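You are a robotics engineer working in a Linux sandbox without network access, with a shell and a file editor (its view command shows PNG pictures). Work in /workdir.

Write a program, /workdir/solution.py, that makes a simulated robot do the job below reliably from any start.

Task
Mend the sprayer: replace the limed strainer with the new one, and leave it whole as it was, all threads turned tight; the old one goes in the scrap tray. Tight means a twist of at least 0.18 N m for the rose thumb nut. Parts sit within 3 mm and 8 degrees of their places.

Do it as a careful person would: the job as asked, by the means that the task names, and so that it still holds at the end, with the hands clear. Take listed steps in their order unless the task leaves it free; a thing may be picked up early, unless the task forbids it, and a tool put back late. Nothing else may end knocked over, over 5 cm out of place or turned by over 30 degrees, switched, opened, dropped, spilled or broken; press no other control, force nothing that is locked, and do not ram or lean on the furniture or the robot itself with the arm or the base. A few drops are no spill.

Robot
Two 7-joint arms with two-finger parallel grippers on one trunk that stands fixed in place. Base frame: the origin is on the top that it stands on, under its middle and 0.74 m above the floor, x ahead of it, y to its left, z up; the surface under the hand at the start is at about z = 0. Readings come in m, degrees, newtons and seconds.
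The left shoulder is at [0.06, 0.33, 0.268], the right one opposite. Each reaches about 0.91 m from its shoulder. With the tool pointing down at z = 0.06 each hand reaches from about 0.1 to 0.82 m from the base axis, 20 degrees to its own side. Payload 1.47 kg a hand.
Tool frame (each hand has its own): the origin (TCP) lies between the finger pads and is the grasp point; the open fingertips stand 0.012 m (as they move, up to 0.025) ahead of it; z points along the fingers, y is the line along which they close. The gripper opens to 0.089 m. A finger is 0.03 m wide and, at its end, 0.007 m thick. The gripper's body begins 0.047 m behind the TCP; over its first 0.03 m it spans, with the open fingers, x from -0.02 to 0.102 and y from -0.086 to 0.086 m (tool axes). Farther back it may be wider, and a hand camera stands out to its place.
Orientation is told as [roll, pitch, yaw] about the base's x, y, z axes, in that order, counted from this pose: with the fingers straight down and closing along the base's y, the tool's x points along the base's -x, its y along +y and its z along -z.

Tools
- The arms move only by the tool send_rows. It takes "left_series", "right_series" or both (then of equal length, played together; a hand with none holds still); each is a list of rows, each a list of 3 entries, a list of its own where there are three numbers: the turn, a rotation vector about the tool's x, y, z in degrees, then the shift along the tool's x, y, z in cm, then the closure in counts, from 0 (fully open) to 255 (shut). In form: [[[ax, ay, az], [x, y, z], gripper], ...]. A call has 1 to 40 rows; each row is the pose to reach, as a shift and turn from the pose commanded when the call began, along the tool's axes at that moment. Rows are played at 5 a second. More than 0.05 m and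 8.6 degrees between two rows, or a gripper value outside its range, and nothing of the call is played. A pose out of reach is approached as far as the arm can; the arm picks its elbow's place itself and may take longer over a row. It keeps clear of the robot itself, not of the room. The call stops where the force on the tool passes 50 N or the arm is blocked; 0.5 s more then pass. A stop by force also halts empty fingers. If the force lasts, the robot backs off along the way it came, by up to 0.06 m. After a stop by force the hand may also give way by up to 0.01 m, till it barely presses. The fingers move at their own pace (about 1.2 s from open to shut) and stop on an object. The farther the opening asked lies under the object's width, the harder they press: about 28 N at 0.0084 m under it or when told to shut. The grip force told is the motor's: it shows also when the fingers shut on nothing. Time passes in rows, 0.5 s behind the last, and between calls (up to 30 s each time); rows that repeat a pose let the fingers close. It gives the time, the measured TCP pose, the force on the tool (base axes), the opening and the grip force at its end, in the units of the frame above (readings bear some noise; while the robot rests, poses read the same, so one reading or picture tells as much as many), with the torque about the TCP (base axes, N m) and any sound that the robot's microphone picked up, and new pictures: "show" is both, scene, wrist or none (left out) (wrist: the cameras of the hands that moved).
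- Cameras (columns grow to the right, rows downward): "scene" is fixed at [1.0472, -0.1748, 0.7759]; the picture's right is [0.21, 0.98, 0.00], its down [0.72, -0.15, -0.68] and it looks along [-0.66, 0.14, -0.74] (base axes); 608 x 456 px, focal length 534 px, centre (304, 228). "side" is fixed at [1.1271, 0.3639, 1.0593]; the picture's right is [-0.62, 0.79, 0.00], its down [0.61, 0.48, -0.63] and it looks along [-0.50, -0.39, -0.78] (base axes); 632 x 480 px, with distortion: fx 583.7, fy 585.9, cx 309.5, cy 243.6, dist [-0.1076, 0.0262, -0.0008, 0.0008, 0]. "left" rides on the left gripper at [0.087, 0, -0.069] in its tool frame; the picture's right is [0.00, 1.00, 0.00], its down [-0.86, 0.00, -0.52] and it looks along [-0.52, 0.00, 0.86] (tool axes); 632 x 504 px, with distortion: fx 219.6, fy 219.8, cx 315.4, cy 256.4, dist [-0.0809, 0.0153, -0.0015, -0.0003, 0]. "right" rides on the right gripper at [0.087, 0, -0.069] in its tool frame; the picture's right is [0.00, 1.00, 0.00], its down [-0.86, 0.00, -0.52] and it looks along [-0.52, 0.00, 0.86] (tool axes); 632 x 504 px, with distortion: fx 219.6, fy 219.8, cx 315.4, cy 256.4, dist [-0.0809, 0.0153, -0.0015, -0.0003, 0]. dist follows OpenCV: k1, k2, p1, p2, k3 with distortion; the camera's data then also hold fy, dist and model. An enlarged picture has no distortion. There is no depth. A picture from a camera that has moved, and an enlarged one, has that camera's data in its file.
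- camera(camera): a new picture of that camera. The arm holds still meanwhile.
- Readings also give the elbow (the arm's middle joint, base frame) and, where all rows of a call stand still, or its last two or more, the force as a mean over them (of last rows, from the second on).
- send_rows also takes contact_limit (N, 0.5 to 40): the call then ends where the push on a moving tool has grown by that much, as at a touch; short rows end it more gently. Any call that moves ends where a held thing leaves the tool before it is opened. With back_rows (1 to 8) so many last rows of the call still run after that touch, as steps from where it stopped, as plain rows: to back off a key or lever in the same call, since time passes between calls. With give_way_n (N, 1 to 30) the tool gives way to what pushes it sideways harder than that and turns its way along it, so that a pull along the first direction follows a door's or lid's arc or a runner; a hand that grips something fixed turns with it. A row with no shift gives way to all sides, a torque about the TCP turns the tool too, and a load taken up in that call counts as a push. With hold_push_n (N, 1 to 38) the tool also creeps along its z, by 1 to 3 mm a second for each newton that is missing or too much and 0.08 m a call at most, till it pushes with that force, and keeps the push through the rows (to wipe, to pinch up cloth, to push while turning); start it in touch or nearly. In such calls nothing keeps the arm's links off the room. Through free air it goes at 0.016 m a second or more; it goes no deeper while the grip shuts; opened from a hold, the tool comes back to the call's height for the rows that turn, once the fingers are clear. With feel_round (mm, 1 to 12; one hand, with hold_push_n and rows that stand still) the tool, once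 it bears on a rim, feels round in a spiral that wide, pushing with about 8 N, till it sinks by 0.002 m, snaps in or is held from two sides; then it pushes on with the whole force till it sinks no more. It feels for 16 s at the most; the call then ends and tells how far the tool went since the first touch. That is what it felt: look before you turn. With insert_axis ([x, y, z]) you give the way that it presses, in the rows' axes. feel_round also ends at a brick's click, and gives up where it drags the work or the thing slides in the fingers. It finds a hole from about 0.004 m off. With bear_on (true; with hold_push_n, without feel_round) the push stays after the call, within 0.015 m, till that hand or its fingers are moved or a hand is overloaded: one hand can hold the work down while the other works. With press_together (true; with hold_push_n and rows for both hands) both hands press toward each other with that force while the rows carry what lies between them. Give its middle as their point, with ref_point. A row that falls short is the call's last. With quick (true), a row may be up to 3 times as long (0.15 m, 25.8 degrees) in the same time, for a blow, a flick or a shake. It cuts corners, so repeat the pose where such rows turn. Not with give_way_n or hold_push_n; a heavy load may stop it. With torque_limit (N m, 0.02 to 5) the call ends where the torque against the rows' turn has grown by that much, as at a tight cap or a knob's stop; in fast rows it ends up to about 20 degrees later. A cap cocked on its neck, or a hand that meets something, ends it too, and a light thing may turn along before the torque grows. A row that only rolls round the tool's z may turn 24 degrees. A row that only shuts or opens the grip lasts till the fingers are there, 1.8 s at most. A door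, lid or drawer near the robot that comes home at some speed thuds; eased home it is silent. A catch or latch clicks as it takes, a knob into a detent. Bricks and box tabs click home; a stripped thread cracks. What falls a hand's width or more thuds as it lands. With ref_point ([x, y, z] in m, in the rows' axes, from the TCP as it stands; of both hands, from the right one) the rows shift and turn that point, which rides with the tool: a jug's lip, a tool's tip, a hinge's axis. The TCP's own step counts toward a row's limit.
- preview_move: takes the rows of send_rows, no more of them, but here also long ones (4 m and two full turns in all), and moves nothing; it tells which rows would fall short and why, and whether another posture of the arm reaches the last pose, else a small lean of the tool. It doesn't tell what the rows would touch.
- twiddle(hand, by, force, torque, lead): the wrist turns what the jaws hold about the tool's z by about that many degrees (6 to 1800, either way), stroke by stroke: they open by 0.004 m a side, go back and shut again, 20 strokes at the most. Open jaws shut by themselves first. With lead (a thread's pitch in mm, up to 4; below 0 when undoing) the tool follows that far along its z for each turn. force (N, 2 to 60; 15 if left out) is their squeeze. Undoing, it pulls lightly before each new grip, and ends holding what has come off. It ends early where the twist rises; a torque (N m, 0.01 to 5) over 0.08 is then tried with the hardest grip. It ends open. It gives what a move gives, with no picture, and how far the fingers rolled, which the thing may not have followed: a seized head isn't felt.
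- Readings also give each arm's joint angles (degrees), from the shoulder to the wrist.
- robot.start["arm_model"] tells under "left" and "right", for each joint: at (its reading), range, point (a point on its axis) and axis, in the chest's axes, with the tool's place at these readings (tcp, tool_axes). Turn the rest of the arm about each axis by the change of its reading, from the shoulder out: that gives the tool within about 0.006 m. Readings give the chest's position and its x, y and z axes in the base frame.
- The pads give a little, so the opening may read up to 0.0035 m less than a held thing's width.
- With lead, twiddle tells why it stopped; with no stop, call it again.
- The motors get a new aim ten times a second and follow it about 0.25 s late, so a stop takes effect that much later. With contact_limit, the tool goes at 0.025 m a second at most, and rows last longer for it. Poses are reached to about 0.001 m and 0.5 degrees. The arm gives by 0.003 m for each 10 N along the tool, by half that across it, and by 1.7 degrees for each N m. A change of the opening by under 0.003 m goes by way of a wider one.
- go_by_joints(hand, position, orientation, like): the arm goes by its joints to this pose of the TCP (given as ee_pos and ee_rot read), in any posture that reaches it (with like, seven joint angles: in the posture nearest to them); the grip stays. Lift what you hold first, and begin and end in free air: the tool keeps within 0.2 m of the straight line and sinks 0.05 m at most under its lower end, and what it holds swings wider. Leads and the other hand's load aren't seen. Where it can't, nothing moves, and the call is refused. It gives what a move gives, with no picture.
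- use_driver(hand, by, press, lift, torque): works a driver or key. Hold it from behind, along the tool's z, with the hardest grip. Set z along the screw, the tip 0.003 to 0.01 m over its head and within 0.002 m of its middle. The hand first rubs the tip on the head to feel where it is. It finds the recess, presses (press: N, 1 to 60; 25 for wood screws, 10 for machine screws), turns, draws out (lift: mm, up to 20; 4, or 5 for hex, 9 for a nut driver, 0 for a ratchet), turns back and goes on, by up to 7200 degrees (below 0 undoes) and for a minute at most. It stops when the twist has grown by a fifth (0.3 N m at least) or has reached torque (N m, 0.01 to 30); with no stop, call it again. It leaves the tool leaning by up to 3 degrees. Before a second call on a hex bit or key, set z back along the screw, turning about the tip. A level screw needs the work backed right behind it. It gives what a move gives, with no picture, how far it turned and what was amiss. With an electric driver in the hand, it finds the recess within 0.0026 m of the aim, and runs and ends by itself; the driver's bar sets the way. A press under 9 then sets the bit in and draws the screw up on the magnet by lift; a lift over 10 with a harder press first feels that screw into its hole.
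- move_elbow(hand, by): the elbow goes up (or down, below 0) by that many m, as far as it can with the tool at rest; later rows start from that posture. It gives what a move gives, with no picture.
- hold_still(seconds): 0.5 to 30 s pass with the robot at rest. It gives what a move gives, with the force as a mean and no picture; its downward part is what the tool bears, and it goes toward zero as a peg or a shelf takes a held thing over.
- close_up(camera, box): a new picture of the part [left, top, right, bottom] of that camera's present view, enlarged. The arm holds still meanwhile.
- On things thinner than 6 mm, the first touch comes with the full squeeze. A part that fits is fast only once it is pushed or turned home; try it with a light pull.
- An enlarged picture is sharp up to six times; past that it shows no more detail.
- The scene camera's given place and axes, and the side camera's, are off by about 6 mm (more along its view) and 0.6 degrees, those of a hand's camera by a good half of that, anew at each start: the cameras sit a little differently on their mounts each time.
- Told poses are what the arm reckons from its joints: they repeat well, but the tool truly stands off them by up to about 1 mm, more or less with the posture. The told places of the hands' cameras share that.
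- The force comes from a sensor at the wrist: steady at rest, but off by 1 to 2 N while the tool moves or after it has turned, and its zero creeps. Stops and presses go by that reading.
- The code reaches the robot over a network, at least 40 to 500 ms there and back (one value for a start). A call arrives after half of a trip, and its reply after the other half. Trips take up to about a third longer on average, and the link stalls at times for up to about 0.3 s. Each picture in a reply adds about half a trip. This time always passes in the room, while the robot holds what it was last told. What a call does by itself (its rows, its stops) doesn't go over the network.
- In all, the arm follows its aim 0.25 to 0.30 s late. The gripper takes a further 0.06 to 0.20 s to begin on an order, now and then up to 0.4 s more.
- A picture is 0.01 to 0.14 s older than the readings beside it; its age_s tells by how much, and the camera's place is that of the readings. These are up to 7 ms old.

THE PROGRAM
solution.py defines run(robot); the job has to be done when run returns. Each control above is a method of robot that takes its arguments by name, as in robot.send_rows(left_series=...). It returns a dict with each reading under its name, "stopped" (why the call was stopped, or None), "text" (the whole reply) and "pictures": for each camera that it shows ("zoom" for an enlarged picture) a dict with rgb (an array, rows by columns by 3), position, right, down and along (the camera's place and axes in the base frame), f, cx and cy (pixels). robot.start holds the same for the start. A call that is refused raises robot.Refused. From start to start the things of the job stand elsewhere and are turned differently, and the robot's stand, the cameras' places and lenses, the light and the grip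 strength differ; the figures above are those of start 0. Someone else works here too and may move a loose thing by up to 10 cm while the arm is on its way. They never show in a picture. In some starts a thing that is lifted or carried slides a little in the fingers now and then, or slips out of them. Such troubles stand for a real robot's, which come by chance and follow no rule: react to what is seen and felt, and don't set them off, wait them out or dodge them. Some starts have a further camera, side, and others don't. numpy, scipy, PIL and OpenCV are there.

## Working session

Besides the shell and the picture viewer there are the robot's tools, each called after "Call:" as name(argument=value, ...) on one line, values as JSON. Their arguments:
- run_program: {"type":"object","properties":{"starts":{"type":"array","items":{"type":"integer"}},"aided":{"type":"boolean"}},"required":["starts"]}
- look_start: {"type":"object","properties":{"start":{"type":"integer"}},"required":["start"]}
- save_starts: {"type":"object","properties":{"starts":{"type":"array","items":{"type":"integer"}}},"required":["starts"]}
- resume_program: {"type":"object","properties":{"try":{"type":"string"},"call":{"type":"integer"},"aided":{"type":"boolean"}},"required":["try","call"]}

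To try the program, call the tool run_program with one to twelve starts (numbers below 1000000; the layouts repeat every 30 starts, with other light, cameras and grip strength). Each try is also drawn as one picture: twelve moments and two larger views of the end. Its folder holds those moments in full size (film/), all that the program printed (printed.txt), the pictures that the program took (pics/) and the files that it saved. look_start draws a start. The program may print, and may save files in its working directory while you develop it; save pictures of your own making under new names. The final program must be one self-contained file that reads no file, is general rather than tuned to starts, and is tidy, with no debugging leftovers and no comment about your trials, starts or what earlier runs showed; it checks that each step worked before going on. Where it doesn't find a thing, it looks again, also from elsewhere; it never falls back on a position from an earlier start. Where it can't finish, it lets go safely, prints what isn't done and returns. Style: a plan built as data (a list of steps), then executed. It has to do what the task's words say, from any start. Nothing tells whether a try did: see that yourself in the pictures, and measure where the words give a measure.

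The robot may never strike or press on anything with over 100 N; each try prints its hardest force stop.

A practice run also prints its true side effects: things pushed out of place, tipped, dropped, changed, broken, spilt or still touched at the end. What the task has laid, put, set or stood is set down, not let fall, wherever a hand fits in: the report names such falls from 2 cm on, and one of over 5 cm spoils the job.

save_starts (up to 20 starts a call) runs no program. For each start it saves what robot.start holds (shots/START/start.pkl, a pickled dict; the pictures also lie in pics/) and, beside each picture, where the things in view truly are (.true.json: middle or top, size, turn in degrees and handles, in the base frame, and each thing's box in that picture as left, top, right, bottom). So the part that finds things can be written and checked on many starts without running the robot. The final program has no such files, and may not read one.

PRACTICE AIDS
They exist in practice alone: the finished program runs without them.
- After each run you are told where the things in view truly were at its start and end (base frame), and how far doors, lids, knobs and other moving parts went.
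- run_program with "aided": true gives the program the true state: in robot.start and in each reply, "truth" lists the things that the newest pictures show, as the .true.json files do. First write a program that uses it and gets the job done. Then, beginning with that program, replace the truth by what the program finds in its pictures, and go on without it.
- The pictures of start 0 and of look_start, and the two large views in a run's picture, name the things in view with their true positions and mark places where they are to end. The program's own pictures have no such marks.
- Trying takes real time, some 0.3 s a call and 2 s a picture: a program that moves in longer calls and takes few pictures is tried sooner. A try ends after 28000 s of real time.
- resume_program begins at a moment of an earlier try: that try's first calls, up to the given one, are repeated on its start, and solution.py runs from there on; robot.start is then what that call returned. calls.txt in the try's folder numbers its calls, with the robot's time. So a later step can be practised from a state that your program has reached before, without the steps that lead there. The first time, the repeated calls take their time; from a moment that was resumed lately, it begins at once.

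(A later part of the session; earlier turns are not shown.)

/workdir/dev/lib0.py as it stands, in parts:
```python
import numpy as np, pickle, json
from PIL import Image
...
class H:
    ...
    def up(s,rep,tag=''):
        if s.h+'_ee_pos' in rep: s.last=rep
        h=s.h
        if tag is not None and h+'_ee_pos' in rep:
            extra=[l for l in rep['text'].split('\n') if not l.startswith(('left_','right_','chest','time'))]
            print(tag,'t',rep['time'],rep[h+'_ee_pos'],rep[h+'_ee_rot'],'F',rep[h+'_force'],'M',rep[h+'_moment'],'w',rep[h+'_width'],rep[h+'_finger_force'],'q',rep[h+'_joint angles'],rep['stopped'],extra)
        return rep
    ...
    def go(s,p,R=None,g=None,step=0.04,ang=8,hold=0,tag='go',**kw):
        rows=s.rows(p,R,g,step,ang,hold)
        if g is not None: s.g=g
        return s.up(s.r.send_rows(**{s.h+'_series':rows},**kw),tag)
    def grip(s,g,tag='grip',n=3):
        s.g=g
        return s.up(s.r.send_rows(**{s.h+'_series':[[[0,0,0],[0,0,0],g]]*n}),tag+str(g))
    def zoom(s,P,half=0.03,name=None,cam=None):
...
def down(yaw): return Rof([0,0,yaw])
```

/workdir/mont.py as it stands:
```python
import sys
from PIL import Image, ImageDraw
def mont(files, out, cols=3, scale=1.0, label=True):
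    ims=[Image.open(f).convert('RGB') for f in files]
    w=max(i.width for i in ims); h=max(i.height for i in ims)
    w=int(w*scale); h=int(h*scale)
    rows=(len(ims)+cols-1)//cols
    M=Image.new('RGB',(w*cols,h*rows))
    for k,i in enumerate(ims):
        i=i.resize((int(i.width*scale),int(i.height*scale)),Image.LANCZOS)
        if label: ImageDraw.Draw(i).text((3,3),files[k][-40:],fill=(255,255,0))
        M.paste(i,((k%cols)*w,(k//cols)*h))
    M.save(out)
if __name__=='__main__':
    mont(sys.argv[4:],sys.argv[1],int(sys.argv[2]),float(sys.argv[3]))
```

Call:
run_program(starts=[0], aided=true)

```text
start 0: the program ran to its end; ended at 69 s after 31 calls; force stops 0; side effects: none; picture: runs/003_start0/film.png
truly, at the start (base frame, m): new strainer middle [0.265, 0.057, 0.011], turned 170.0 degrees; spray rose middle [0.4, -0.05, 0.092], turned -90.0 degrees; rose thumb nut middle [0.4, -0.05, 0.116], turned -90.0 degrees; gun scrap top [0.675, -0.04, 0.004], turned -4.0 degrees; leaflet middle [0.544, 0.205, 0.133], turned 13.0 degrees; scrap tray middle [0.675, -0.04, 0.014], turned -4.0 degrees
truly, at the end (base frame, m): new strainer middle [0.265, 0.057, 0.011], turned 170.0 degrees; spray rose middle [0.4, -0.05, 0.092], turned -90.0 degrees; rose thumb nut middle [0.4, -0.05, 0.117], turned -90.0 degrees; gun scrap top [0.675, -0.04, 0.004], turned -4.0 degrees; leaflet middle [0.544, 0.205, 0.133], turned 13.0 degrees; scrap tray middle [0.675, -0.04, 0.014], turned -4.0 degrees
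 [0.0, 1.0, 0.0], [0.0, 0.0, 1.0]]\nfingers rolled: -360.0\nstrokes: 4', 'time': 68.5, 'left_ee_pos': [0.38, 0.0952, 0.368], 'left_ee_rot': [0.0, 0.0, 0.0], 'left_force': [0.1, 0.0, 0.1], 'left_mean force': [0.09, 0.16, 0.02], 'left_moment': [0.0, 0.02, 0.0], 'left_width': 0.0888, 'left_finger_force': 0.1, 'left_joint angles': [49.0, -15.6, -10.6, 109.8, -2.9, 85.5, -141.1], 'left_elbow': [0.048, 0.358, 0.5641], 'right_ee_pos': [0.4005, -0.0503, 0.1359], 'right_ee_rot': [-0.4, 0.0, -89.8], 'right_force': [0.3, 0.1, 0.2], 'right_mean force': [0.3, 0.02, 0.11], 'right_moment': [0.0, 0.05, 0.0], 'right_width': 0.0384, 'right_finger_force': 0.1, 'right_joint angles': [50.6, 1.9, -11.4, 131.0, 0.8, 47.5, -51.5], 'right_elbow': [0.107, -0.289, 0.559], 'chest position': [-0.0, 0.0001, 0.268], 'chest axes': [[1.0, 0.0, 0.0], [0.0, 1.0, 0.0], [0.0, 0.0, 1.0]], 'fingers rolled': -360.0, 'strokes': 4, 'truth': [{'name': 'new strainer', 'centre': [0.265, 0.057, 0.011], 'size': [0.024, 0.024, 0.022], 'yaw': 170.0, 'tilt': 0, 'foot_top_z': [0.0, 0.022]}, {'name': 'spray rose', 'centre': [0.4, -0.05, 0.092], 'size': [0.058, 0.058, 0.033], 'yaw': -90.0, 'tilt': 0, 'foot_top_z': [0.075, 0.108]}, {'name': 'rose thumb nut', 'centre': [0.4, -0.05, 0.117], 'size': [0.026, 0.026, 0.016], 'yaw': -90.0, 'tilt': 0, 'foot_top_z': [0.109, 0.125]}, {'name': 'gun scrap', 'top': [0.675, -0.04, 0.004], 'size': [0.124, 0.094], 'yaw': -4.0}, {'name': 'leaflet', 'centre': [0.544, 0.205, 0.133], 'size': [0.42, 0.193, 0.265], 'yaw': 13.0, 'tilt': 0, 'foot_top_z': [0.0, 0.265]}, {'name': 'scrap tray', 'centre': [0.675, -0.04, 0.014], 'size': [0.13, 0.1, 0.028], 'yaw': -4.0, 'tilt': 0, 'foot_top_z': [0.0, 0.028]}]}
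[{'name': 'new strainer', 'centre': [0.265, 0.057, 0.011], 'size': [0.024, 0.024, 0.022], 'yaw': 170.0, 'tilt': 0, 'foot_top_z': [0.0, 0.022]}, {'name': 'spray rose', 'centre': [0.4, -0.05, 0.092], 'size': [0.058, 0.058, 0.033], 'yaw': -90.0, 'tilt': 0, 'foot_top_z': [0.075, 0.108]}, {'name': 'rose thumb nut', 'centre': [0.4, -0.05, 0.117], 'size': [0.026, 0.026, 0.016], 'yaw': -90.0, 'tilt': 0, 'foot_top_z': [0.109, 0.125]}, {'name': 'gun scrap', 'top': [0.675, -0.04, 0.004], 'size': [0.124, 0.094], 'yaw': -4.0}, {'name': 'leaflet', 'centre': [0.544, 0.205, 0.133], 'size': [0.42, 0.193, 0.265], 'yaw': 13.0, 'tilt': 0, 'foot_top_z': [0.0, 0.265]}, {'name': 'scrap tray', 'centre': [0.675, -0.04, 0.014], 'size': [0.13, 0.1, 0.028], 'yaw': -4.0, 'tilt': 0, 'foot_top_z': [0.0, 0.028]}]
```

```bash
cd /workdir; cut -c1-330 runs/003_start0/printed.txt; python3 mont.py pics/m.png 4 0.75 runs/003_start0/{nut0,nut1,nut2,nut3,s0,s1,w1,w2}.png
```

```text
grip50 t 1.6 [0.4316, -0.1678, 0.3059] [0.1, 0.0, 0.0] F [-0.1, 0.0, 0.1] M [0.01, 0.0, 0.0] w 0.072 0.0 q [84.2, -24.8, -50.3, 118.4, -19.2, 78.6, -139.4] None ["right joints allow a turn about the tool's z of: [330.0, -70.0]"]
grip100 t 3.3 [0.4315, -0.1678, 0.3059] [0.1, 0.0, 0.0] F [0.0, 0.1, 0.0] M [-0.01, -0.01, 0.0] w 0.054 0.2 q [84.2, -24.8, -50.3, 118.4, -19.2, 78.6, -139.4] None ["right joints allow a turn about the tool's z of: [330.0, -70.0]"]
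grip150 t 5.0 [0.4315, -0.1677, 0.3058] [0.1, 0.0, 0.0] F [0.0, 0.0, -0.1] M [-0.01, -0.01, 0.0] w 0.0367 0.0 q [84.2, -24.8, -50.3, 118.4, -19.2, 78.6, -139.4] None ["right joints allow a turn about the tool's z of: [330.0, -70.0]"]
grip200 t 6.7 [0.4315, -0.1678, 0.3058] [0.1, 0.0, 0.0] F [0.0, -0.1, 0.1] M [0.01, -0.01, 0.0] w 0.0189 0.0 q [84.2, -24.8, -50.3, 118.4, -19.2, 78.6, -139.4] None ["right joints allow a turn about the tool's z of: [330.0, -70.0]"]
grip255 t 8.4 [0.4315, -0.1678, 0.3057] [0.1, 0.0, 0.0] F [0.0, -0.1, 0.1] M [0.01, -0.02, 0.0] w 0.0 22.6 q [84.2, -24.8, -50.3, 118.4, -19.2, 78.6, -139.4] None ["right joints allow a turn about the tool's z of: [330.0, -70.0]"]
grip0 t 11.1 [0.4315, -0.1677, 0.3056] [0.1, 0.0, 0.0] F [-0.2, 0.1, 0.1] M [-0.01, -0.03, -0.01] w 0.0884 0.1 q [84.2, -24.8, -50.3, 118.4, -19.2, 78.6, -139.4] None ["right joints allow a turn about the tool's z of: [330.0, -70.0]"]
{'stopped': None, 'text': 'every row is in reach', 'every row is in reach': '', 'truth': [{'name': 'new strainer', 'centre': [0.265, 0.057, 0.011], 'size': [0.024, 0.024, 0.022], 'yaw': 170.0, 'tilt': 0, 'foot_top_z': [0.0, 0.022]}, {'name': 'spray rose', 'centre': [0.4, -0.05, 0.092], 'size': [0.058, 0.058, 0.033], 'yaw': -90.0
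go t 12.9 [0.4005, -0.0507, 0.1745] [-0.1, 0.0, -0.1] F [-0.3, -0.3, 0.5] M [0.05, -0.06, 0.0] w 0.0884 0.0 q [93.0, -3.0, -53.2, 128.2, -3.0, 53.7, -138.2] None ["right joints allow a turn about the tool's z of: [310.0, -80.0]"]
go t 13.8 [0.3997, -0.0493, 0.1743] [0.1, 0.0, 0.0] F [-0.2, 0.0, 0.1] M [-0.01, -0.04, 0.0] w 0.0884 0.1 q [93.1, -3.1, -53.0, 128.4, -3.1, 53.5, -138.1] None ["right joints allow a turn about the tool's z of: [310.0, -80.0]"]
{'stopped': None, 'text': 'every row is in reach', 'every row is in reach': '', 'truth': [{'name': 'new strainer', 'centre': [0.265, 0.057, 0.011], 'size': [0.024, 0.024, 0.022], 'yaw': 170.0, 'tilt': 0, 'foot_top_z': [0.0, 0.022]}, {'name': 'spray rose', 'centre': [0.4, -0.05, 0.092], 'size': [0.058, 0.058, 0.033], 'yaw': -90.0
go t 16.7 [0.4003, -0.0505, 0.1734] [0.0, 0.0, -60.1] F [-0.9, -1.7, 1.0] M [0.25, -0.11, -0.03] w 0.0884 0.1 q [87.5, -2.7, -47.7, 128.5, -2.5, 53.4, -78.6] None ["right joints allow a turn about the tool's z of: [250.0, -140.0]"]
go t 17.6 [0.3991, -0.0499, 0.1735] [0.1, 0.1, -59.9] F [-0.8, -1.5, 1.0] M [0.22, -0.11, -0.03] w 0.0884 0.1 q [87.6, -2.9, -47.6, 128.6, -2.6, 53.3, -78.6] None ["right joints allow a turn about the tool's z of: [250.0, -140.0]"]
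{'stopped': None, 'text': 'every row is in reach', 'every row is in reach': '', 'truth': [{'name': 'new strainer', 'centre': [0.265, 0.057, 0.011], 'size': [0.024, 0.024, 0.022], 'yaw': 170.0, 'tilt': 0, 'foot_top_z': [0.0, 0.022]}, {'name': 'spray rose', 'centre': [0.4, -0.05, 0.092], 'size': [0.058, 0.058, 0.033], 'yaw': -90.0
go t 20.6 [0.4006, -0.05, 0.1745] [0.0, 0.0, -120.0] F [-1.4, -2.5, 1.7] M [0.36, -0.17, -0.06] w 0.0884 0.1 q [82.6, -2.5, -42.8, 128.3, -2.1, 53.5, -18.9] None ["right joints allow a turn about the tool's z of: [190.0, -200.0]"]
go t 21.5 [0.4004, -0.0499, 0.1745] [0.0, 0.1, -119.9] F [-1.4, -2.7, 1.7] M [0.39, -0.17, -0.05] w 0.0884 0.0 q [82.6, -2.5, -42.8, 128.3, -2.1, 53.5, -19.1] None ["right joints allow a turn about the tool's z of: [190.0, -150.0]"]
{'stopped': None, 'text': 'every row is in reach', 'every row is in reach': '', 'truth': [{'name': 'new strainer', 'centre': [0.265, 0.057, 0.011], 'size': [0.024, 0.024, 0.022], 'yaw': 170.0, 'tilt': 0, 'foot_top_z': [0.0, 0.022]}, {'name': 'spray rose', 'centre': [0.4, -0.05, 0.092], 'size': [0.058, 0.058, 0.033], 'yaw': -90.0
go t 24.4 [0.399, -0.0502, 0.1737] [0.1, -0.1, -180.0] F [-1.8, -3.3, 2.1] M [0.48, -0.24, -0.08] w 0.0884 0.2 q [78.2, -2.4, -38.4, 128.4, -1.9, 53.6, 41.0] None ["right joints allow a turn about the tool's z of: [130.0, -210.0]"]
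go t 25.3 [0.4003, -0.0496, 0.1737] [0.1, -0.1, -179.9] F [-1.7, -3.1, 1.9] M [0.45, -0.22, -0.08] w 0.0884 0.0 q [78.2, -2.0, -38.4, 128.1, -1.6, 53.6, 40.6] None ["right joints allow a turn about the tool's z of: [130.0, -210.0]"]
{'stopped': None, 'text': '4.74 times; it has an f, cx and cy of its own', '4.74 times; it has an f, cx and cy of its own': '', 'truth': [{'name': 'new strainer', 'centre': [0.265, 0.057, 0.011], 'size': [0.024, 0.024, 0.022], 'yaw': 170.0, 'tilt': 0, 'foot_top_z': [0.0, 0.022]}, {'name': 'spray rose', 'centre': [0.4, -0.05, 0.0
go t 28.9 [0.4001, -0.05, 0.1744] [0.2, -0.1, -90.0] F [-1.4, -2.1, 1.5] M [0.32, -0.18, -0.06] w 0.0403 0.1 q [76.1, -2.4, -36.3, 128.5, -2.0, 53.3, -48.9] None ["right joints allow a turn about the tool's z of: [220.0, -120.0]"]
go t 31.1 [0.4004, -0.0502, 0.136] [0.2, -0.1, -90.2] F [0.2, 0.0, 0.0] M [0.0, 0.02, 0.0] w 0.0403 0.1 q [75.3, 2.0, -35.9, 131.4, 1.3, 46.9, -51.3] None ["right joints allow a turn about the tool's z of: [220.0, -120.0]"]
go t 32.2 [0.3996, -0.0503, 0.1356] [-0.3, 0.0, -89.7] F [0.2, 0.0, -0.1] M [0.01, 0.03, 0.0] w 0.0403 0.0 q [75.2, 2.1, -35.9, 131.2, 1.9, 47.3, -52.3] None ["right joints allow a turn about the tool's z of: [220.0, -120.0]"]
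grip200 t 34.5 [0.4004, -0.05, 0.1357] [-0.1, 0.1, -89.8] F [3.0, 0.3, -0.1] M [-0.04, 0.02, 0.02] w 0.0256 16.2 q [75.2, 2.2, -35.9, 131.2, 1.9, 47.1, -52.3] None ["right joints allow a turn about the tool's z of: [220.0, -120.0]"]
tw t 68.5 [0.4005, -0.0503, 0.1359] [-0.4, 0.0, -89.8] F [0.3, 0.1, 0.2] M [0.0, 0.05, 0.0] w 0.0384 0.1 q [50.6, 1.9, -11.4, 131.0, 0.8, 47.5, -51.5] None ['fingers rolled: -360.0', 'strokes: 4']
{'stopped': None, 'text': 'time: 68.5\nleft_ee_pos: [0.38, 0.0952, 0.368]\nleft_ee_rot: [0.0, 0.0, 0.0]\nleft_force: [0.1, 0.0, 0.1]\nleft_mean force: [0.09, 0.16, 0.02]\nleft_moment: [0.0, 0.02, 0.0]\nleft_width: 0.0888\nleft_finger_force: 0.1\nleft_joint angles: [49.0, -15.6, -10.6, 109.8, -2.9, 85.5, -141.1]\nleft_elbow: [0.0
[{'name': 'new strainer', 'centre': [0.265, 0.057, 0.011], 'size': [0.024, 0.024, 0.022], 'yaw': 170.0, 'tilt': 0, 'foot_top_z': [0.0, 0.022]}, {'name': 'spray rose', 'centre': [0.4, -0.05, 0.092], 'size': [0.058, 0.058, 0.033], 'yaw': -90.0, 'tilt': 0, 'foot_top_z': [0.075, 0.108]}, {'name': 'rose thumb nut', 'centre': [0.4, -0
```

View /workdir/pics/m.png

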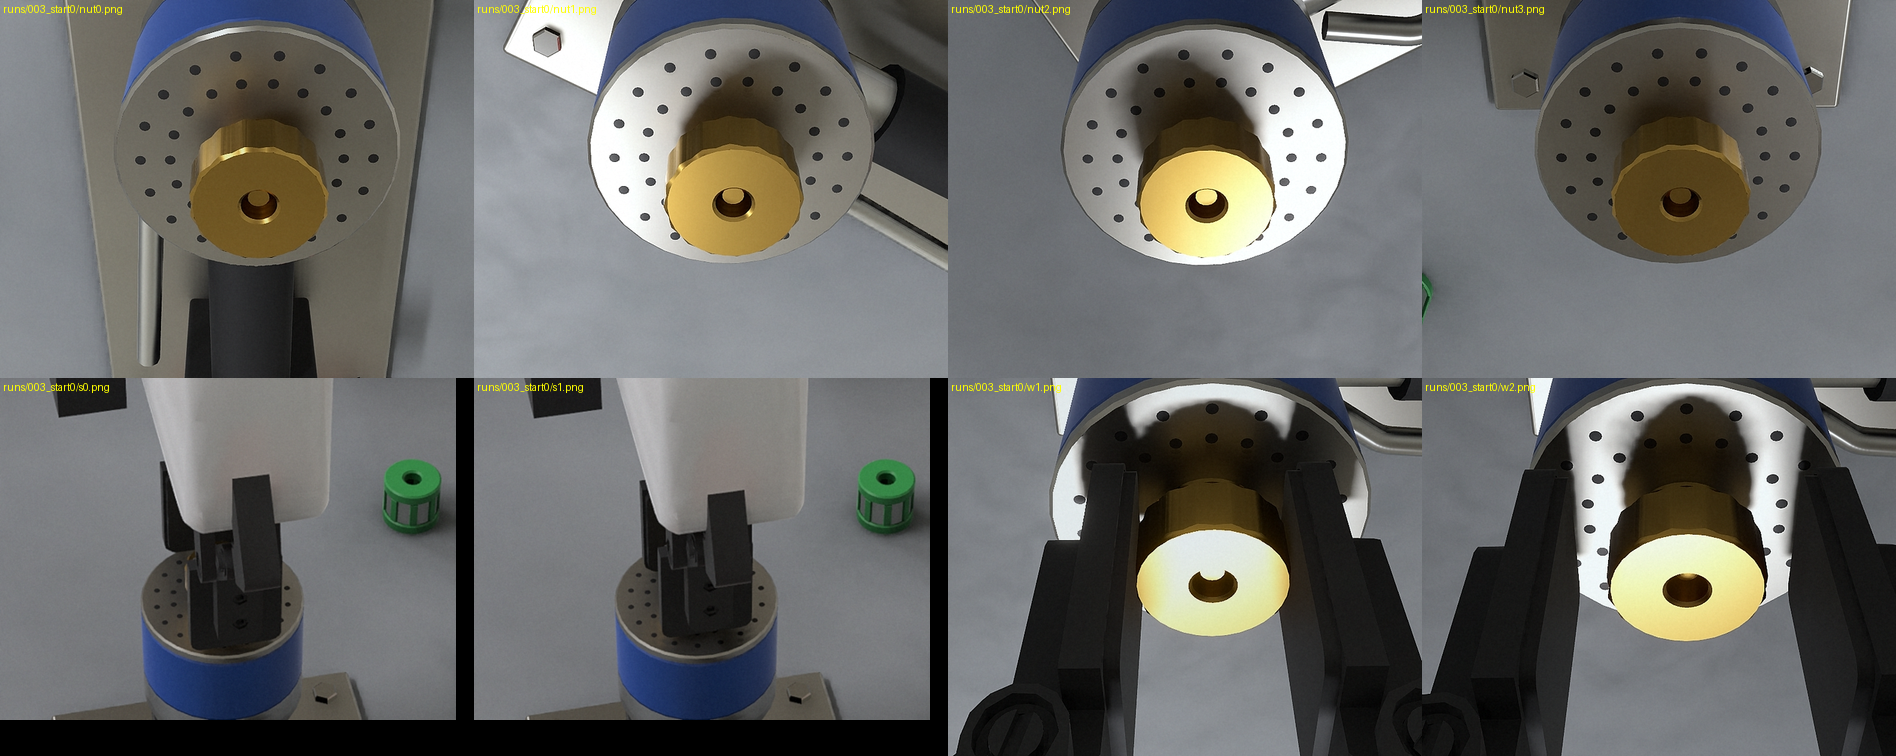

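```bash
cd /workdir; tail -5 runs/003_start0/calls.txt | cut -c1-200; cat >> dev/lib0.py <<'EOF'
def tr(rep):
    print('   TRUTH',[(t['name'],t.get('centre'),t['size'],t['yaw'],t.get('tilt')) for t in rep.get('truth',[]) if t['name'] not in('leaflet','scrap tray','gun scrap')])
EOF
cat > dev/e2.py <<'EOF'
def run(robot):
    a=H(robot,'right'); a.last=robot.hold_still(seconds=0.5)
    N=np.array([0.4,-0.05,0.124])
    for k in range(4):
        r=a.up(robot.twiddle(hand='right',by=-1800,force=20,lead=-1.0),'tw'); tr(r)
        if r['right_width']<0.03: break
    a.g=200
    a.zoom(N,0.03,'w1')
    tr(a.go(a.p+[0,0,0.03],contact_limit=6))
    a.zoom(N+[0,0,0.01],0.05,'w2')
    a.zoom(N,0.05,'s2',cam='scene')
    a.go([0.36,-0.2,0.17],down(-90))
    a.go([0.36,-0.2,0.04],down(-90))
    tr(a.go([0.36,-0.2,0.02],down(-90),contact_limit=3,step=0.002))
    a.grip(140)
    a.go([0.36,-0.2,0.07],down(-90))
    tr(a.zoom([0.36,-0.2,0.016],0.03,'w3'))
    a.go([0.36,-0.2,0.17],down(-90),g=20)
    a.go([0.4,-0.05,0.17],down(-90))
    a.zoom([0.4,-0.05,0.108],0.04,'w4')
    a.go([0.4,-0.05,0.108],down(-90),contact_limit=5)
    a.grip(120)
    a.zoom([0.4,-0.05,0.108],0.045,'w5')
    tr(a.go([0.4,-0.05,0.17],down(-90),contact_limit=15))
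    a.zoom([0.4,-0.05,0.13],0.06,'w6')
    a.zoom([0.4,-0.05,0.11],0.05,'s6',cam='scene')
    a.go([0.46,-0.2,0.17],down(-90))
    a.go([0.46,-0.2,0.045],down(-90))
    tr(a.go([0.46,-0.2,0.025],down(-90),contact_limit=3,step=0.002))
    a.grip(20)
    a.go([0.46,-0.2,0.09],down(-90))
    tr(a.zoom([0.46,-0.2,0.033],0.04,'w7'))
    a.go([0.46,-0.2,0.17],down(-90),g=130)
    a.go([0.4,-0.05,0.17],down(-90))
    tr(a.zoom([0.4,-0.05,0.1],0.04,'w8'))
    a.zoom([0.4,-0.05,0.1],0.035,'s8',cam='scene')
    a.zoom([0.4,-0.05,0.1],0.035,'s9',cam='side')
EOF
cat dev/lib0.py dev/e2.py > solution.py
```

```text
27 34.5 s send_rows
28 34.6 s close_up
29 35.1 s close_up
30 68.5 s twiddle
31 68.6 s close_up
```

Call:
resume_program(try="runs/003_start0", call=30, aided=true)

```text
start 0: the program ran to its end; ended at 324 s after 38 calls; force stops 0; side effects: none; picture: runs/004_start0/film.png
truly, at the start (base frame, m): new strainer middle [0.265, 0.057, 0.011], turned 170.0 degrees; spray rose middle [0.4, -0.05, 0.092], turned -90.0 degrees; rose thumb nut middle [0.4, -0.05, 0.116], turned -90.0 degrees; gun scrap top [0.675, -0.04, 0.004], turned -4.0 degrees; leaflet middle [0.544, 0.205, 0.133], turned 13.0 degrees; scrap tray middle [0.675, -0.04, 0.014], turned -4.0 degrees
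truly, at the end (base frame, m): new strainer middle [0.265, 0.057, 0.011], turned 170.0 degrees; spray rose middle [0.46, -0.201, 0.017], turned -90.0 degrees; rose thumb nut middle [0.36, -0.201, 0.008], turned -131.0 degrees; limed strainer middle [0.4, -0.05, 0.092], turned -90.0 degrees; gun scrap top [0.675, -0.04, 0.004], turned -4.0 degrees; leaflet middle [0.544, 0.205, 0.133], turned 13.0 degrees; scrap tray middle [0.675, -0.04, 0.014], turned -4.0 degrees
, 10.1, 1.9, 139.5, -0.6, 30.1, -71.2] None ["right joints allow a turn about the tool's z of: [290.0, -110.0]"]
go t 315.7 [0.4603, -0.2001, 0.0336] [0.1, 0.0, -89.9] F [-0.3, -0.2, 0.4] M [-0.01, 0.05, 0.01] w 0.058 27.8 q [15.9, 12.0, 2.0, 139.4, -0.8, 28.5, -71.6] stopped in row 8 (right hand): the force on the tool changed by as much as was asked; the commanded pose now lies on the row's line, as far along as the tool got ["right joints allow a turn about the tool's z of: [290.0, -110.0]", "stopped in row 8 (right hand): the force on the tool changed by as much as was asked; the commanded pose now lies on the row's line, as far along as the tool got"]
   TRUTH [('new strainer', [0.265, 0.057, 0.011], [0.024, 0.024, 0.022], 170.0, 0), ('spray rose', [0.46, -0.201, 0.017], [0.058, 0.058, 0.033], -90.0, 0), ('rose thumb nut', [0.36, -0.201, 0.008], [0.026, 0.026, 0.016], -131.0, 0), ('limed strainer', [0.4, -0.05, 0.092], [0.024, 0.024, 0.022], -90.0, 0)]
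grip20 t 317.6 [0.4603, -0.2001, 0.0336] [0.1, 0.0, -89.9] F [0.1, -0.1, -0.1] M [0.02, 0.01, 0.0] w 0.0823 0.0 q [15.9, 12.0, 2.0, 139.4, -0.8, 28.5, -71.6] None ["right joints allow a turn about the tool's z of: [290.0, -110.0]"]
go t 318.6 [0.4599, -0.1998, 0.0903] [0.0, 0.0, -89.9] F [0.2, 0.1, 0.1] M [0.0, 0.03, 0.0] w 0.0823 0.1 q [15.6, 3.6, 2.4, 137.9, -0.2, 38.5, -72.0] None ["right joints allow a turn about the tool's z of: [240.0, -100.0]"]
   TRUTH [('new strainer', [0.265, 0.057, 0.011], [0.024, 0.024, 0.022], 170.0, 0), ('spray rose', [0.46, -0.201, 0.017], [0.058, 0.058, 0.033], -90.0, 0), ('rose thumb nut', [0.36, -0.201, 0.008], [0.026, 0.026, 0.016], -131.0, 0), ('limed strainer', [0.4, -0.05, 0.092], [0.024, 0.024, 0.022], -90.0, 0)]
go t 320.1 [0.4601, -0.2001, 0.1692] [0.0, 0.0, -89.9] F [-0.1, -0.1, -0.6] M [0.03, -0.01, 0.01] w 0.0433 0.0 q [15.4, -5.0, 2.6, 132.8, 0.3, 52.3, -72.4] None ["right joints allow a turn about the tool's z of: [250.0, -100.0]"]
go t 322.0 [0.4002, -0.0495, 0.17] [-0.1, -0.2, -90.0] F [0.1, 0.1, -0.4] M [-0.01, 0.02, 0.0] w 0.0433 0.1 q [25.1, -1.4, 14.3, 128.5, 0.3, 53.0, -50.8] None ["right joints allow a turn about the tool's z of: [220.0, -120.0]"]
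   TRUTH [('new strainer', [0.265, 0.057, 0.011], [0.024, 0.024, 0.022], 170.0, 0), ('spray rose', [0.46, -0.201, 0.017], [0.058, 0.058, 0.033], -90.0, 0), ('rose thumb nut', [0.36, -0.201, 0.008], [0.026, 0.026, 0.016], -131.0, 0), ('limed strainer', [0.4, -0.05, 0.092], [0.024, 0.024, 0.022], -90.0, 0)]
```

```bash
cd /workdir; sed -e "s/\"right joints allow[^\"]*\"//" -e "s/('new strainer[^)]*), //" -e "s/ q \[[^]]*\]//" runs/004_start0/printed.txt | cut -c1-300 | head -30; python3 mont.py pics/m.png 4 0.75 runs/004_start0/{w1,w2,s2,w3,w4,w5,w6,s6,w7,w8,s8,s9}.png
```

```text
tw t 146.1 [0.4001, -0.0501, 0.1386] [0.0, 0.5, 10.8] F [1.2, 2.5, -1.5] M [-0.37, 0.16, 0.07] w 0.0384 0.1 None ['fingers rolled: -1000.0', 'strokes: 7']
   TRUTH [('spray rose', [0.4, -0.05, 0.092], [0.058, 0.058, 0.033], -90.0, 0), ('rose thumb nut', [0.4, -0.05, 0.12], [0.026, 0.026, 0.016], -169.0, 0)]
tw t 221.1 [0.4003, -0.0498, 0.1405] [-0.8, 0.5, 10.9] F [1.4, 2.4, -1.3] M [-0.35, 0.19, 0.07] w 0.0384 0.2 None ['fingers rolled: -900.0', 'strokes: 6']
   TRUTH [('spray rose', [0.4, -0.05, 0.092], [0.058, 0.058, 0.033], -90.0, 0), ('rose thumb nut', [0.4, -0.05, 0.122], [0.026, 0.026, 0.016], 10.0, 0)]
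tw t 282.5 [0.4004, -0.0495, 0.1463] [0.7, -0.4, -150.0] F [-0.3, -0.7, 0.1] M [0.12, -0.02, -0.02] w 0.0248 28.5 it has come off its thread and is still held ['fingers rolled: -380.0', 'strokes: 6', 'stopped: it has come off its thread and is still held']
   TRUTH [('spray rose', [0.4, -0.05, 0.092], [0.058, 0.058, 0.033], -90.0, 0), ('rose thumb nut', [0.4, -0.05, 0.127], [0.026, 0.026, 0.016], 170.0, 2)]
go t 284.8 [0.4, -0.0502, 0.176] [0.8, -0.5, -150.0] F [0.2, -0.1, -0.4] M [0.01, 0.03, 0.0] w 0.0252 17.2 None []
   TRUTH [('spray rose', [0.4, -0.05, 0.092], [0.058, 0.058, 0.033], -90.0, 0), ('rose thumb nut', [0.399, -0.051, 0.157], [0.026, 0.026, 0.016], 170.0, 2), ('limed strainer', [0.4, -0.05, 0.092], [0.024, 0.024, 0.022], -90.0, 0)]
go t 288.1 [0.3607, -0.1996, 0.1695] [0.0, 0.2, -89.9] F [0.8, 0.8, -1.4] M [-0.13, 0.14, 0.01] w 0.0248 17.5 None []
go t 289.6 [0.3601, -0.2002, 0.0402] [0.2, 0.0, -89.9] F [0.2, 0.9, -0.7] M [-0.12, 0.03, 0.03] w 0.0248 17.0 None []
go t 292.1 [0.3605, -0.2004, 0.0269] [0.1, 0.0, -90.0] F [0.4, 0.1, 0.2] M [0.0, 0.01, -0.01] w 0.0248 17.3 stopped in row 9 (right hand): the force on the tool changed by as much as was asked; the commanded pose now lies on the row's line, as far along as the tool got [, "stopped in row 9 (right ha
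   TRUTH [('spray rose', [0.4, -0.05, 0.092], [0.058, 0.058, 0.033], -90.0, 0), ('rose thumb nut', [0.36, -0.201, 0.008], [0.026, 0.026, 0.016], -131.0, 1), ('limed strainer', [0.4, -0.05, 0.092], [0.024, 0.024, 0.022], -90.0, 0)]
grip140 t 293.8 [0.3605, -0.2004, 0.0268] [0.1, 0.0, -90.0] F [0.2, 0.0, 0.1] M [0.01, 0.02, 0.0] w 0.0399 0.1 None []
go t 294.8 [0.3598, -0.1996, 0.0701] [-0.2, -0.3, -90.0] F [0.1, -0.1, -0.4] M [0.02, 0.01, 0.0] w 0.0399 0.0 None []
   TRUTH [('spray rose', [0.4, -0.05, 0.092], [0.058, 0.058, 0.033], -90.0, 0), ('rose thumb nut', [0.36, -0.201, 0.008], [0.026, 0.026, 0.016], -131.0, 0)]
go t 297.1 [0.3599, -0.2004, 0.17] [0.0, 0.0, -90.0] F [0.0, -0.3, 0.0] M [0.05, 0.0, 0.0] w 0.0817 0.1 None []
go t 299.3 [0.4, -0.0507, 0.17] [-0.1, 0.0, -90.0] F [0.1, -0.2, 0.0] M [0.03, 0.01, 0.0] w 0.0817 0.0 None []
go t 303.7 [0.4006, -0.0491, 0.1086] [-0.1, 0.0, -90.0] F [0.0, 0.0, 0.2] M [0.0, -0.02, 0.01] w 0.0817 0.1 None []
grip120 t 305.6 [0.4007, -0.0491, 0.1086] [0.0, 0.0, -90.0] F [0.1, 0.1, 0.2] M [0.0, -0.03, 0.01] w 0.058 28.1 None []
go t 309.1 [0.3995, -0.05, 0.1702] [-0.1, 0.0, -90.0] F [-0.1, 0.0, -0.8] M [0.02, 0.0, -0.01] w 0.058 27.7 None []
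   TRUTH [('spray rose', [0.399, -0.051, 0.153], [0.058, 0.058, 0.033], -90.0, 0), ('rose thumb nut', [0.36, -0.201, 0.008], [0.026, 0.026, 0.016], -131.0, 0), ('limed strainer', [0.4, -0.05, 0.092], [0.024, 0.024, 0.022], -90.0, 0)]
go t 311.9 [0.4606, -0.2, 0.1696] [0.1, 0.3, -89.8] F [0.0, -0.2, -0.7] M [0.02, 0.01, -0.01] w 0.058 27.7 None []
go t 313.3 [0.4601, -0.2, 0.0448] [0.3, 0.1, -90.4] F [-0.3, -0.1, -0.3] M [0.02, -0.03, 0.0] w 0.058 28.0 None []
go t 315.7 [0.4603, -0.2001, 0.0336] [0.1, 0.0, -89.9] F [-0.3, -0.2, 0.4] M [-0.01, 0.05, 0.01] w 0.058 27.8 stopped in row 8 (right hand): the force on the tool changed by as much as was asked; the commanded pose now lies on the row's line, as far along as the tool got [, "stopped in row 8 (right 
   TRUTH [('spray rose', [0.46, -0.201, 0.017], [0.058, 0.058, 0.033], -90.0, 0), ('rose thumb nut', [0.36, -0.201, 0.008], [0.026, 0.026, 0.016], -131.0, 0), ('limed strainer', [0.4, -0.05, 0.092], [0.024, 0.024, 0.022], -90.0, 0)]
grip20 t 317.6 [0.4603, -0.2001, 0.0336] [0.1, 0.0, -89.9] F [0.1, -0.1, -0.1] M [0.02, 0.01, 0.0] w 0.0823 0.0 None []
go t 318.6 [0.4599, -0.1998, 0.0903] [0.0, 0.0, -89.9] F [0.2, 0.1, 0.1] M [0.0, 0.03, 0.0] w 0.0823 0.1 None []
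   TRUTH [('spray rose', [0.46, -0.201, 0.017], [0.058, 0.058, 0.033], -90.0, 0), ('rose thumb nut', [0.36, -0.201, 0.008], [0.026, 0.026, 0.016], -131.0, 0), ('limed strainer', [0.4, -0.05, 0.092], [0.024, 0.024, 0.022], -90.0, 0)]
go t 320.1 [0.4601, -0.2001, 0.1692] [0.0, 0.0, -89.9] F [-0.1, -0.1, -0.6] M [0.03, -0.01, 0.01] w 0.0433 0.0 None []
go t 322.0 [0.4002, -0.0495, 0.17] [-0.1, -0.2, -90.0] F [0.1, 0.1, -0.4] M [-0.01, 0.02, 0.0] w 0.0433 0.1 None []
```

View /workdir/pics/m.png

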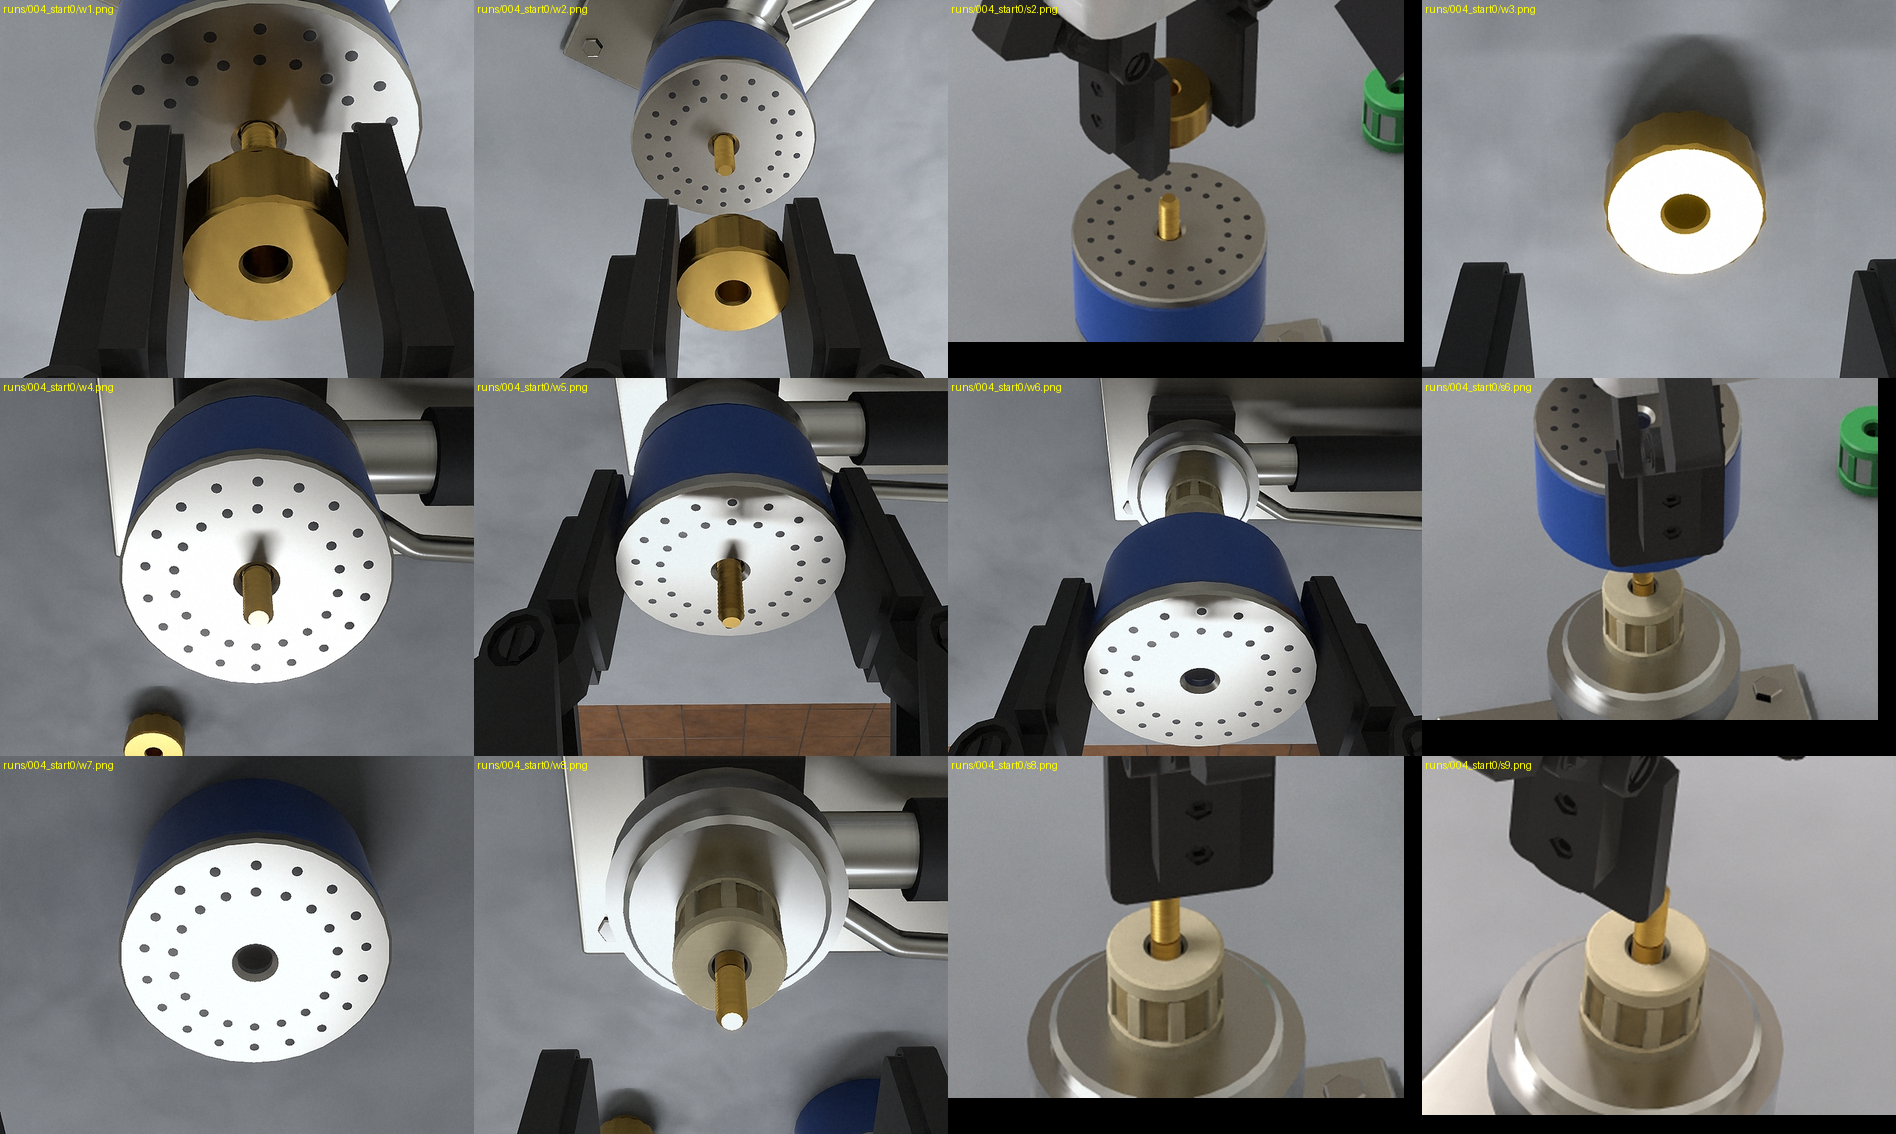

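```bash
cd /workdir; tail -3 runs/004_start0/calls.txt | cut -c1-200; python3 - <<'EOF'
import re
s=open('dev/lib0.py').read()
s=s.replace("import numpy as np, pickle, json","import numpy as np, pickle, json, time\nT0=time.time()")
s=s.replace("if not l.startswith(('left_','right_','chest','time'))]","if not l.startswith(('left','right','chest','time','stopped'))]")
s=s.replace("print(tag,'t',","print(tag,'wall',round(time.time()-T0),'t',")
s=s.replace("'q',rep[h+'_joint angles'],","")
open('dev/lib0.py','w').write(s)
EOF
cat > dev/e3.py <<'EOF'
def run(robot):
    a=H(robot,'right'); a.last=robot.hold_still(seconds=0.5); a.g=130
    D=down(-90)
    a.go([0.4,-0.05,0.110],D,contact_limit=5)
    a.grip(205)
    a.zoom([0.4,-0.05,0.1],0.03,'w1')
    tr(a.go([0.4,-0.05,0.17],D,contact_limit=15))
    a.zoom([0.4,-0.05,0.145],0.045,'w2')
    a.go([0.675,-0.04,0.17],D)
    a.go([0.675,-0.04,0.05],D)
    tr(a.go([0.675,-0.04,0.025],D,contact_limit=3,step=0.002))
    a.grip(140)
    a.go([0.675,-0.04,0.1],D)
    a.zoom([0.675,-0.04,0.01],0.09,'w3')
    a.go([0.55,-0.18,0.17],D)
    for g in (255,186,140,85,0):
        a.go([0.55,-0.18,0.035],D,g=g,hold=3)
        a.go([0.55,-0.18,0.005],D,contact_limit=2,step=0.0015,tag='tip')
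    a.go([0.55,-0.18,0.17],D)
    a.go([0.4,-0.05,0.17],D,g=100)
    a.zoom([0.4,-0.05,0.1],0.04,'w4')
    a.go([0.265,0.057,0.17],down(0))
    a.go([0.265,0.057,0.07],down(0))
    a.zoom([0.265,0.057,0.02],0.03,'w5')
    a.go([0.265,0.057,0.029],down(0),contact_limit=5)
    a.grip(205)
    tr(a.go([0.265,0.057,0.17],down(0)))
    a.go([0.4,-0.05,0.17],D)
    a.zoom([0.4,-0.05,0.145],0.045,'w6')
    for dx in (0.003,0.002,0.001):
        tr(a.go([0.4,-0.05+dx,0.158],D))
        tr(a.go([0.4,-0.05+dx,0.14],D,contact_limit=4,step=0.002,tag='ins'))
        a.go(a.p+[0,0,0.01],D)
    tr(a.go([0.4,-0.05,0.158],D))
    tr(a.go([0.4,-0.05,0.105],D,contact_limit=4,step=0.003,tag='ins'))
    a.grip(130)
    tr(a.go([0.4,-0.05,0.17],D))
    a.zoom([0.4,-0.05,0.1],0.04,'w7')
    a.go([0.46,-0.201,0.17],D,g=20)
    a.go([0.46,-0.201,0.033],D)
    a.grip(120)
    a.go([0.46,-0.201,0.17],D)
    a.go([0.4,-0.05,0.17],D)
    for dx in (0.003,0.002,0.001):
        tr(a.go([0.4,-0.05+dx,0.14],D))
        tr(a.go([0.4,-0.05+dx,0.115],D,contact_limit=4,step=0.002,tag='ins'))
        a.go(a.p+[0,0,0.01],D)
    tr(a.go([0.4,-0.05,0.135],D))
    tr(a.go([0.4,-0.05,0.1],D,contact_limit=4,step=0.003,tag='ins'))
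    a.grip(20)
    tr(a.go([0.4,-0.05,0.17],D))
    a.go([0.36,-0.201,0.17],D,g=130)
    a.go([0.36,-0.201,0.028],D)
    a.grip(205)
    a.go([0.36,-0.201,0.17],D)
    tr(a.go([0.4,-0.05,0.17],D))
    for dx in (0.003,0.002,0.001):
        tr(a.go([0.4,-0.05+dx,0.158],D))
        tr(a.go([0.4,-0.05+dx,0.135],D,contact_limit=4,step=0.002,tag='ins'))
        a.go(a.p+[0,0,0.01],D)
    tr(a.go([0.4,-0.05,0.158],D))
    tr(a.go([0.4,-0.05,0.13],D,contact_limit=3,step=0.002,tag='ins'))
    a.zoom([0.4,-0.05,0.125],0.03,'w8')
EOF
cat dev/lib0.py dev/e3.py > solution.py
```

```text
66 322.8 s close_up
67 323.2 s camera
68 323.4 s close_up
```

Call:
resume_program(try="runs/004_start0", call=66, aided=true)

```text
start 0: the program ran to its end; ended at 455 s after 83 calls; force stops 0; side effects: gun nut is still touched; picture: runs/005_start0/film.png
truly, at the start (base frame, m): new strainer middle [0.265, 0.057, 0.011], turned 170.0 degrees; spray rose middle [0.4, -0.05, 0.092], turned -90.0 degrees; rose thumb nut middle [0.4, -0.05, 0.116], turned -90.0 degrees; gun scrap top [0.675, -0.04, 0.004], turned -4.0 degrees; leaflet middle [0.544, 0.205, 0.133], turned 13.0 degrees; scrap tray middle [0.675, -0.04, 0.014], turned -4.0 degrees
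truly, at the end (base frame, m): new strainer middle [0.265, 0.057, 0.011], turned 170.0 degrees; spray rose middle [0.4, -0.051, 0.092], turned -90.0 degrees; rose thumb nut middle [0.4, -0.05, 0.122], turned -131.0 degrees; limed strainer middle [0.675, -0.041, 0.015], turned -90.0 degrees; gun scrap top [0.675, -0.04, 0.004], turned -4.0 degrees; leaflet middle [0.544, 0.205, 0.133], turned 13.0 degrees; scrap tray middle [0.675, -0.04, 0.014], turned -4.0 degrees
 448 t 446.1 [0.4, -0.0475, 0.149] [-0.1, 0.2, -89.6] F [0.0, 0.1, 0.3] M [-0.01, 0.01, 0.0] w 0.0248 21.5 stopped in row 7 (right hand): the force on the tool changed by as much as was asked; the commanded pose now lies on the row's line, as far along as the tool got []
   TRUTH [('new strainer', [0.265, 0.057, 0.011], [0.024, 0.024, 0.022], 170.0, 0), ('spray rose', [0.4, -0.051, 0.092], [0.058, 0.058, 0.033], -90.0, 0), ('rose thumb nut', [0.4, -0.047, 0.129], [0.026, 0.026, 0.016], -131.0, 0)]
go wall 448 t 447.0 [0.4003, -0.0481, 0.1591] [0.0, -0.1, -90.1] F [0.0, -0.2, 0.0] M [0.02, 0.03, -0.01] w 0.0248 21.6 None []
go wall 449 t 447.9 [0.4, -0.0488, 0.1583] [-0.1, -0.2, -90.2] F [0.0, 0.0, -0.4] M [0.01, -0.01, -0.01] w 0.0248 21.7 None []
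   TRUTH [('new strainer', [0.265, 0.057, 0.011], [0.024, 0.024, 0.022], 170.0, 0), ('spray rose', [0.4, -0.051, 0.092], [0.058, 0.058, 0.033], -90.0, 0), ('rose thumb nut', [0.4, -0.049, 0.138], [0.026, 0.026, 0.016], -131.0, 0)]
ins wall 451 t 450.1 [0.4002, -0.049, 0.1481] [-0.1, -0.2, -90.2] F [-0.5, -0.5, 0.4] M [-0.02, 0.01, 0.01] w 0.0248 21.3 stopped in row 8 (right hand): the force on the tool changed by as much as was asked; the commanded pose now lies on the row's line, as far along as the tool got []
   TRUTH [('new strainer', [0.265, 0.057, 0.011], [0.024, 0.024, 0.022], 170.0, 0), ('spray rose', [0.4, -0.051, 0.092], [0.058, 0.058, 0.033], -90.0, 0), ('rose thumb nut', [0.4, -0.049, 0.128], [0.026, 0.026, 0.016], -131.0, 0)]
go wall 452 t 450.9 [0.4, -0.049, 0.158] [0.0, 0.3, -89.7] F [0.0, -0.1, -0.6] M [0.01, 0.0, 0.0] w 0.0248 21.6 None []
go wall 452 t 451.8 [0.3997, -0.05, 0.1579] [0.5, 0.2, -90.2] F [0.1, 0.1, -0.4] M [-0.01, 0.02, 0.01] w 0.0248 22.0 None []
   TRUTH [('new strainer', [0.265, 0.057, 0.011], [0.024, 0.024, 0.022], 170.0, 0), ('spray rose', [0.4, -0.051, 0.092], [0.058, 0.058, 0.033], -90.0, 0), ('rose thumb nut', [0.4, -0.05, 0.138], [0.026, 0.026, 0.016], -131.0, 1)]
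ins wall 454 t 454.5 [0.4003, -0.05, 0.1419] [-0.2, -0.2, -90.2] F [0.0, -0.2, 0.5] M [-0.01, -0.02, -0.01] w 0.0248 21.5 stopped in row 10 (right hand): the force on the tool changed by as much as was asked; the commanded pose now lies on the row's line, as far along as the tool got []
   TRUTH [('new strainer', [0.265, 0.057, 0.011], [0.024, 0.024, 0.022], 170.0, 0), ('spray rose', [0.4, -0.051, 0.092], [0.058, 0.058, 0.033], -90.0, 0), ('rose thumb nut', [0.4, -0.05, 0.122], [0.026, 0.026, 0.016], -131.0, 0)]
```

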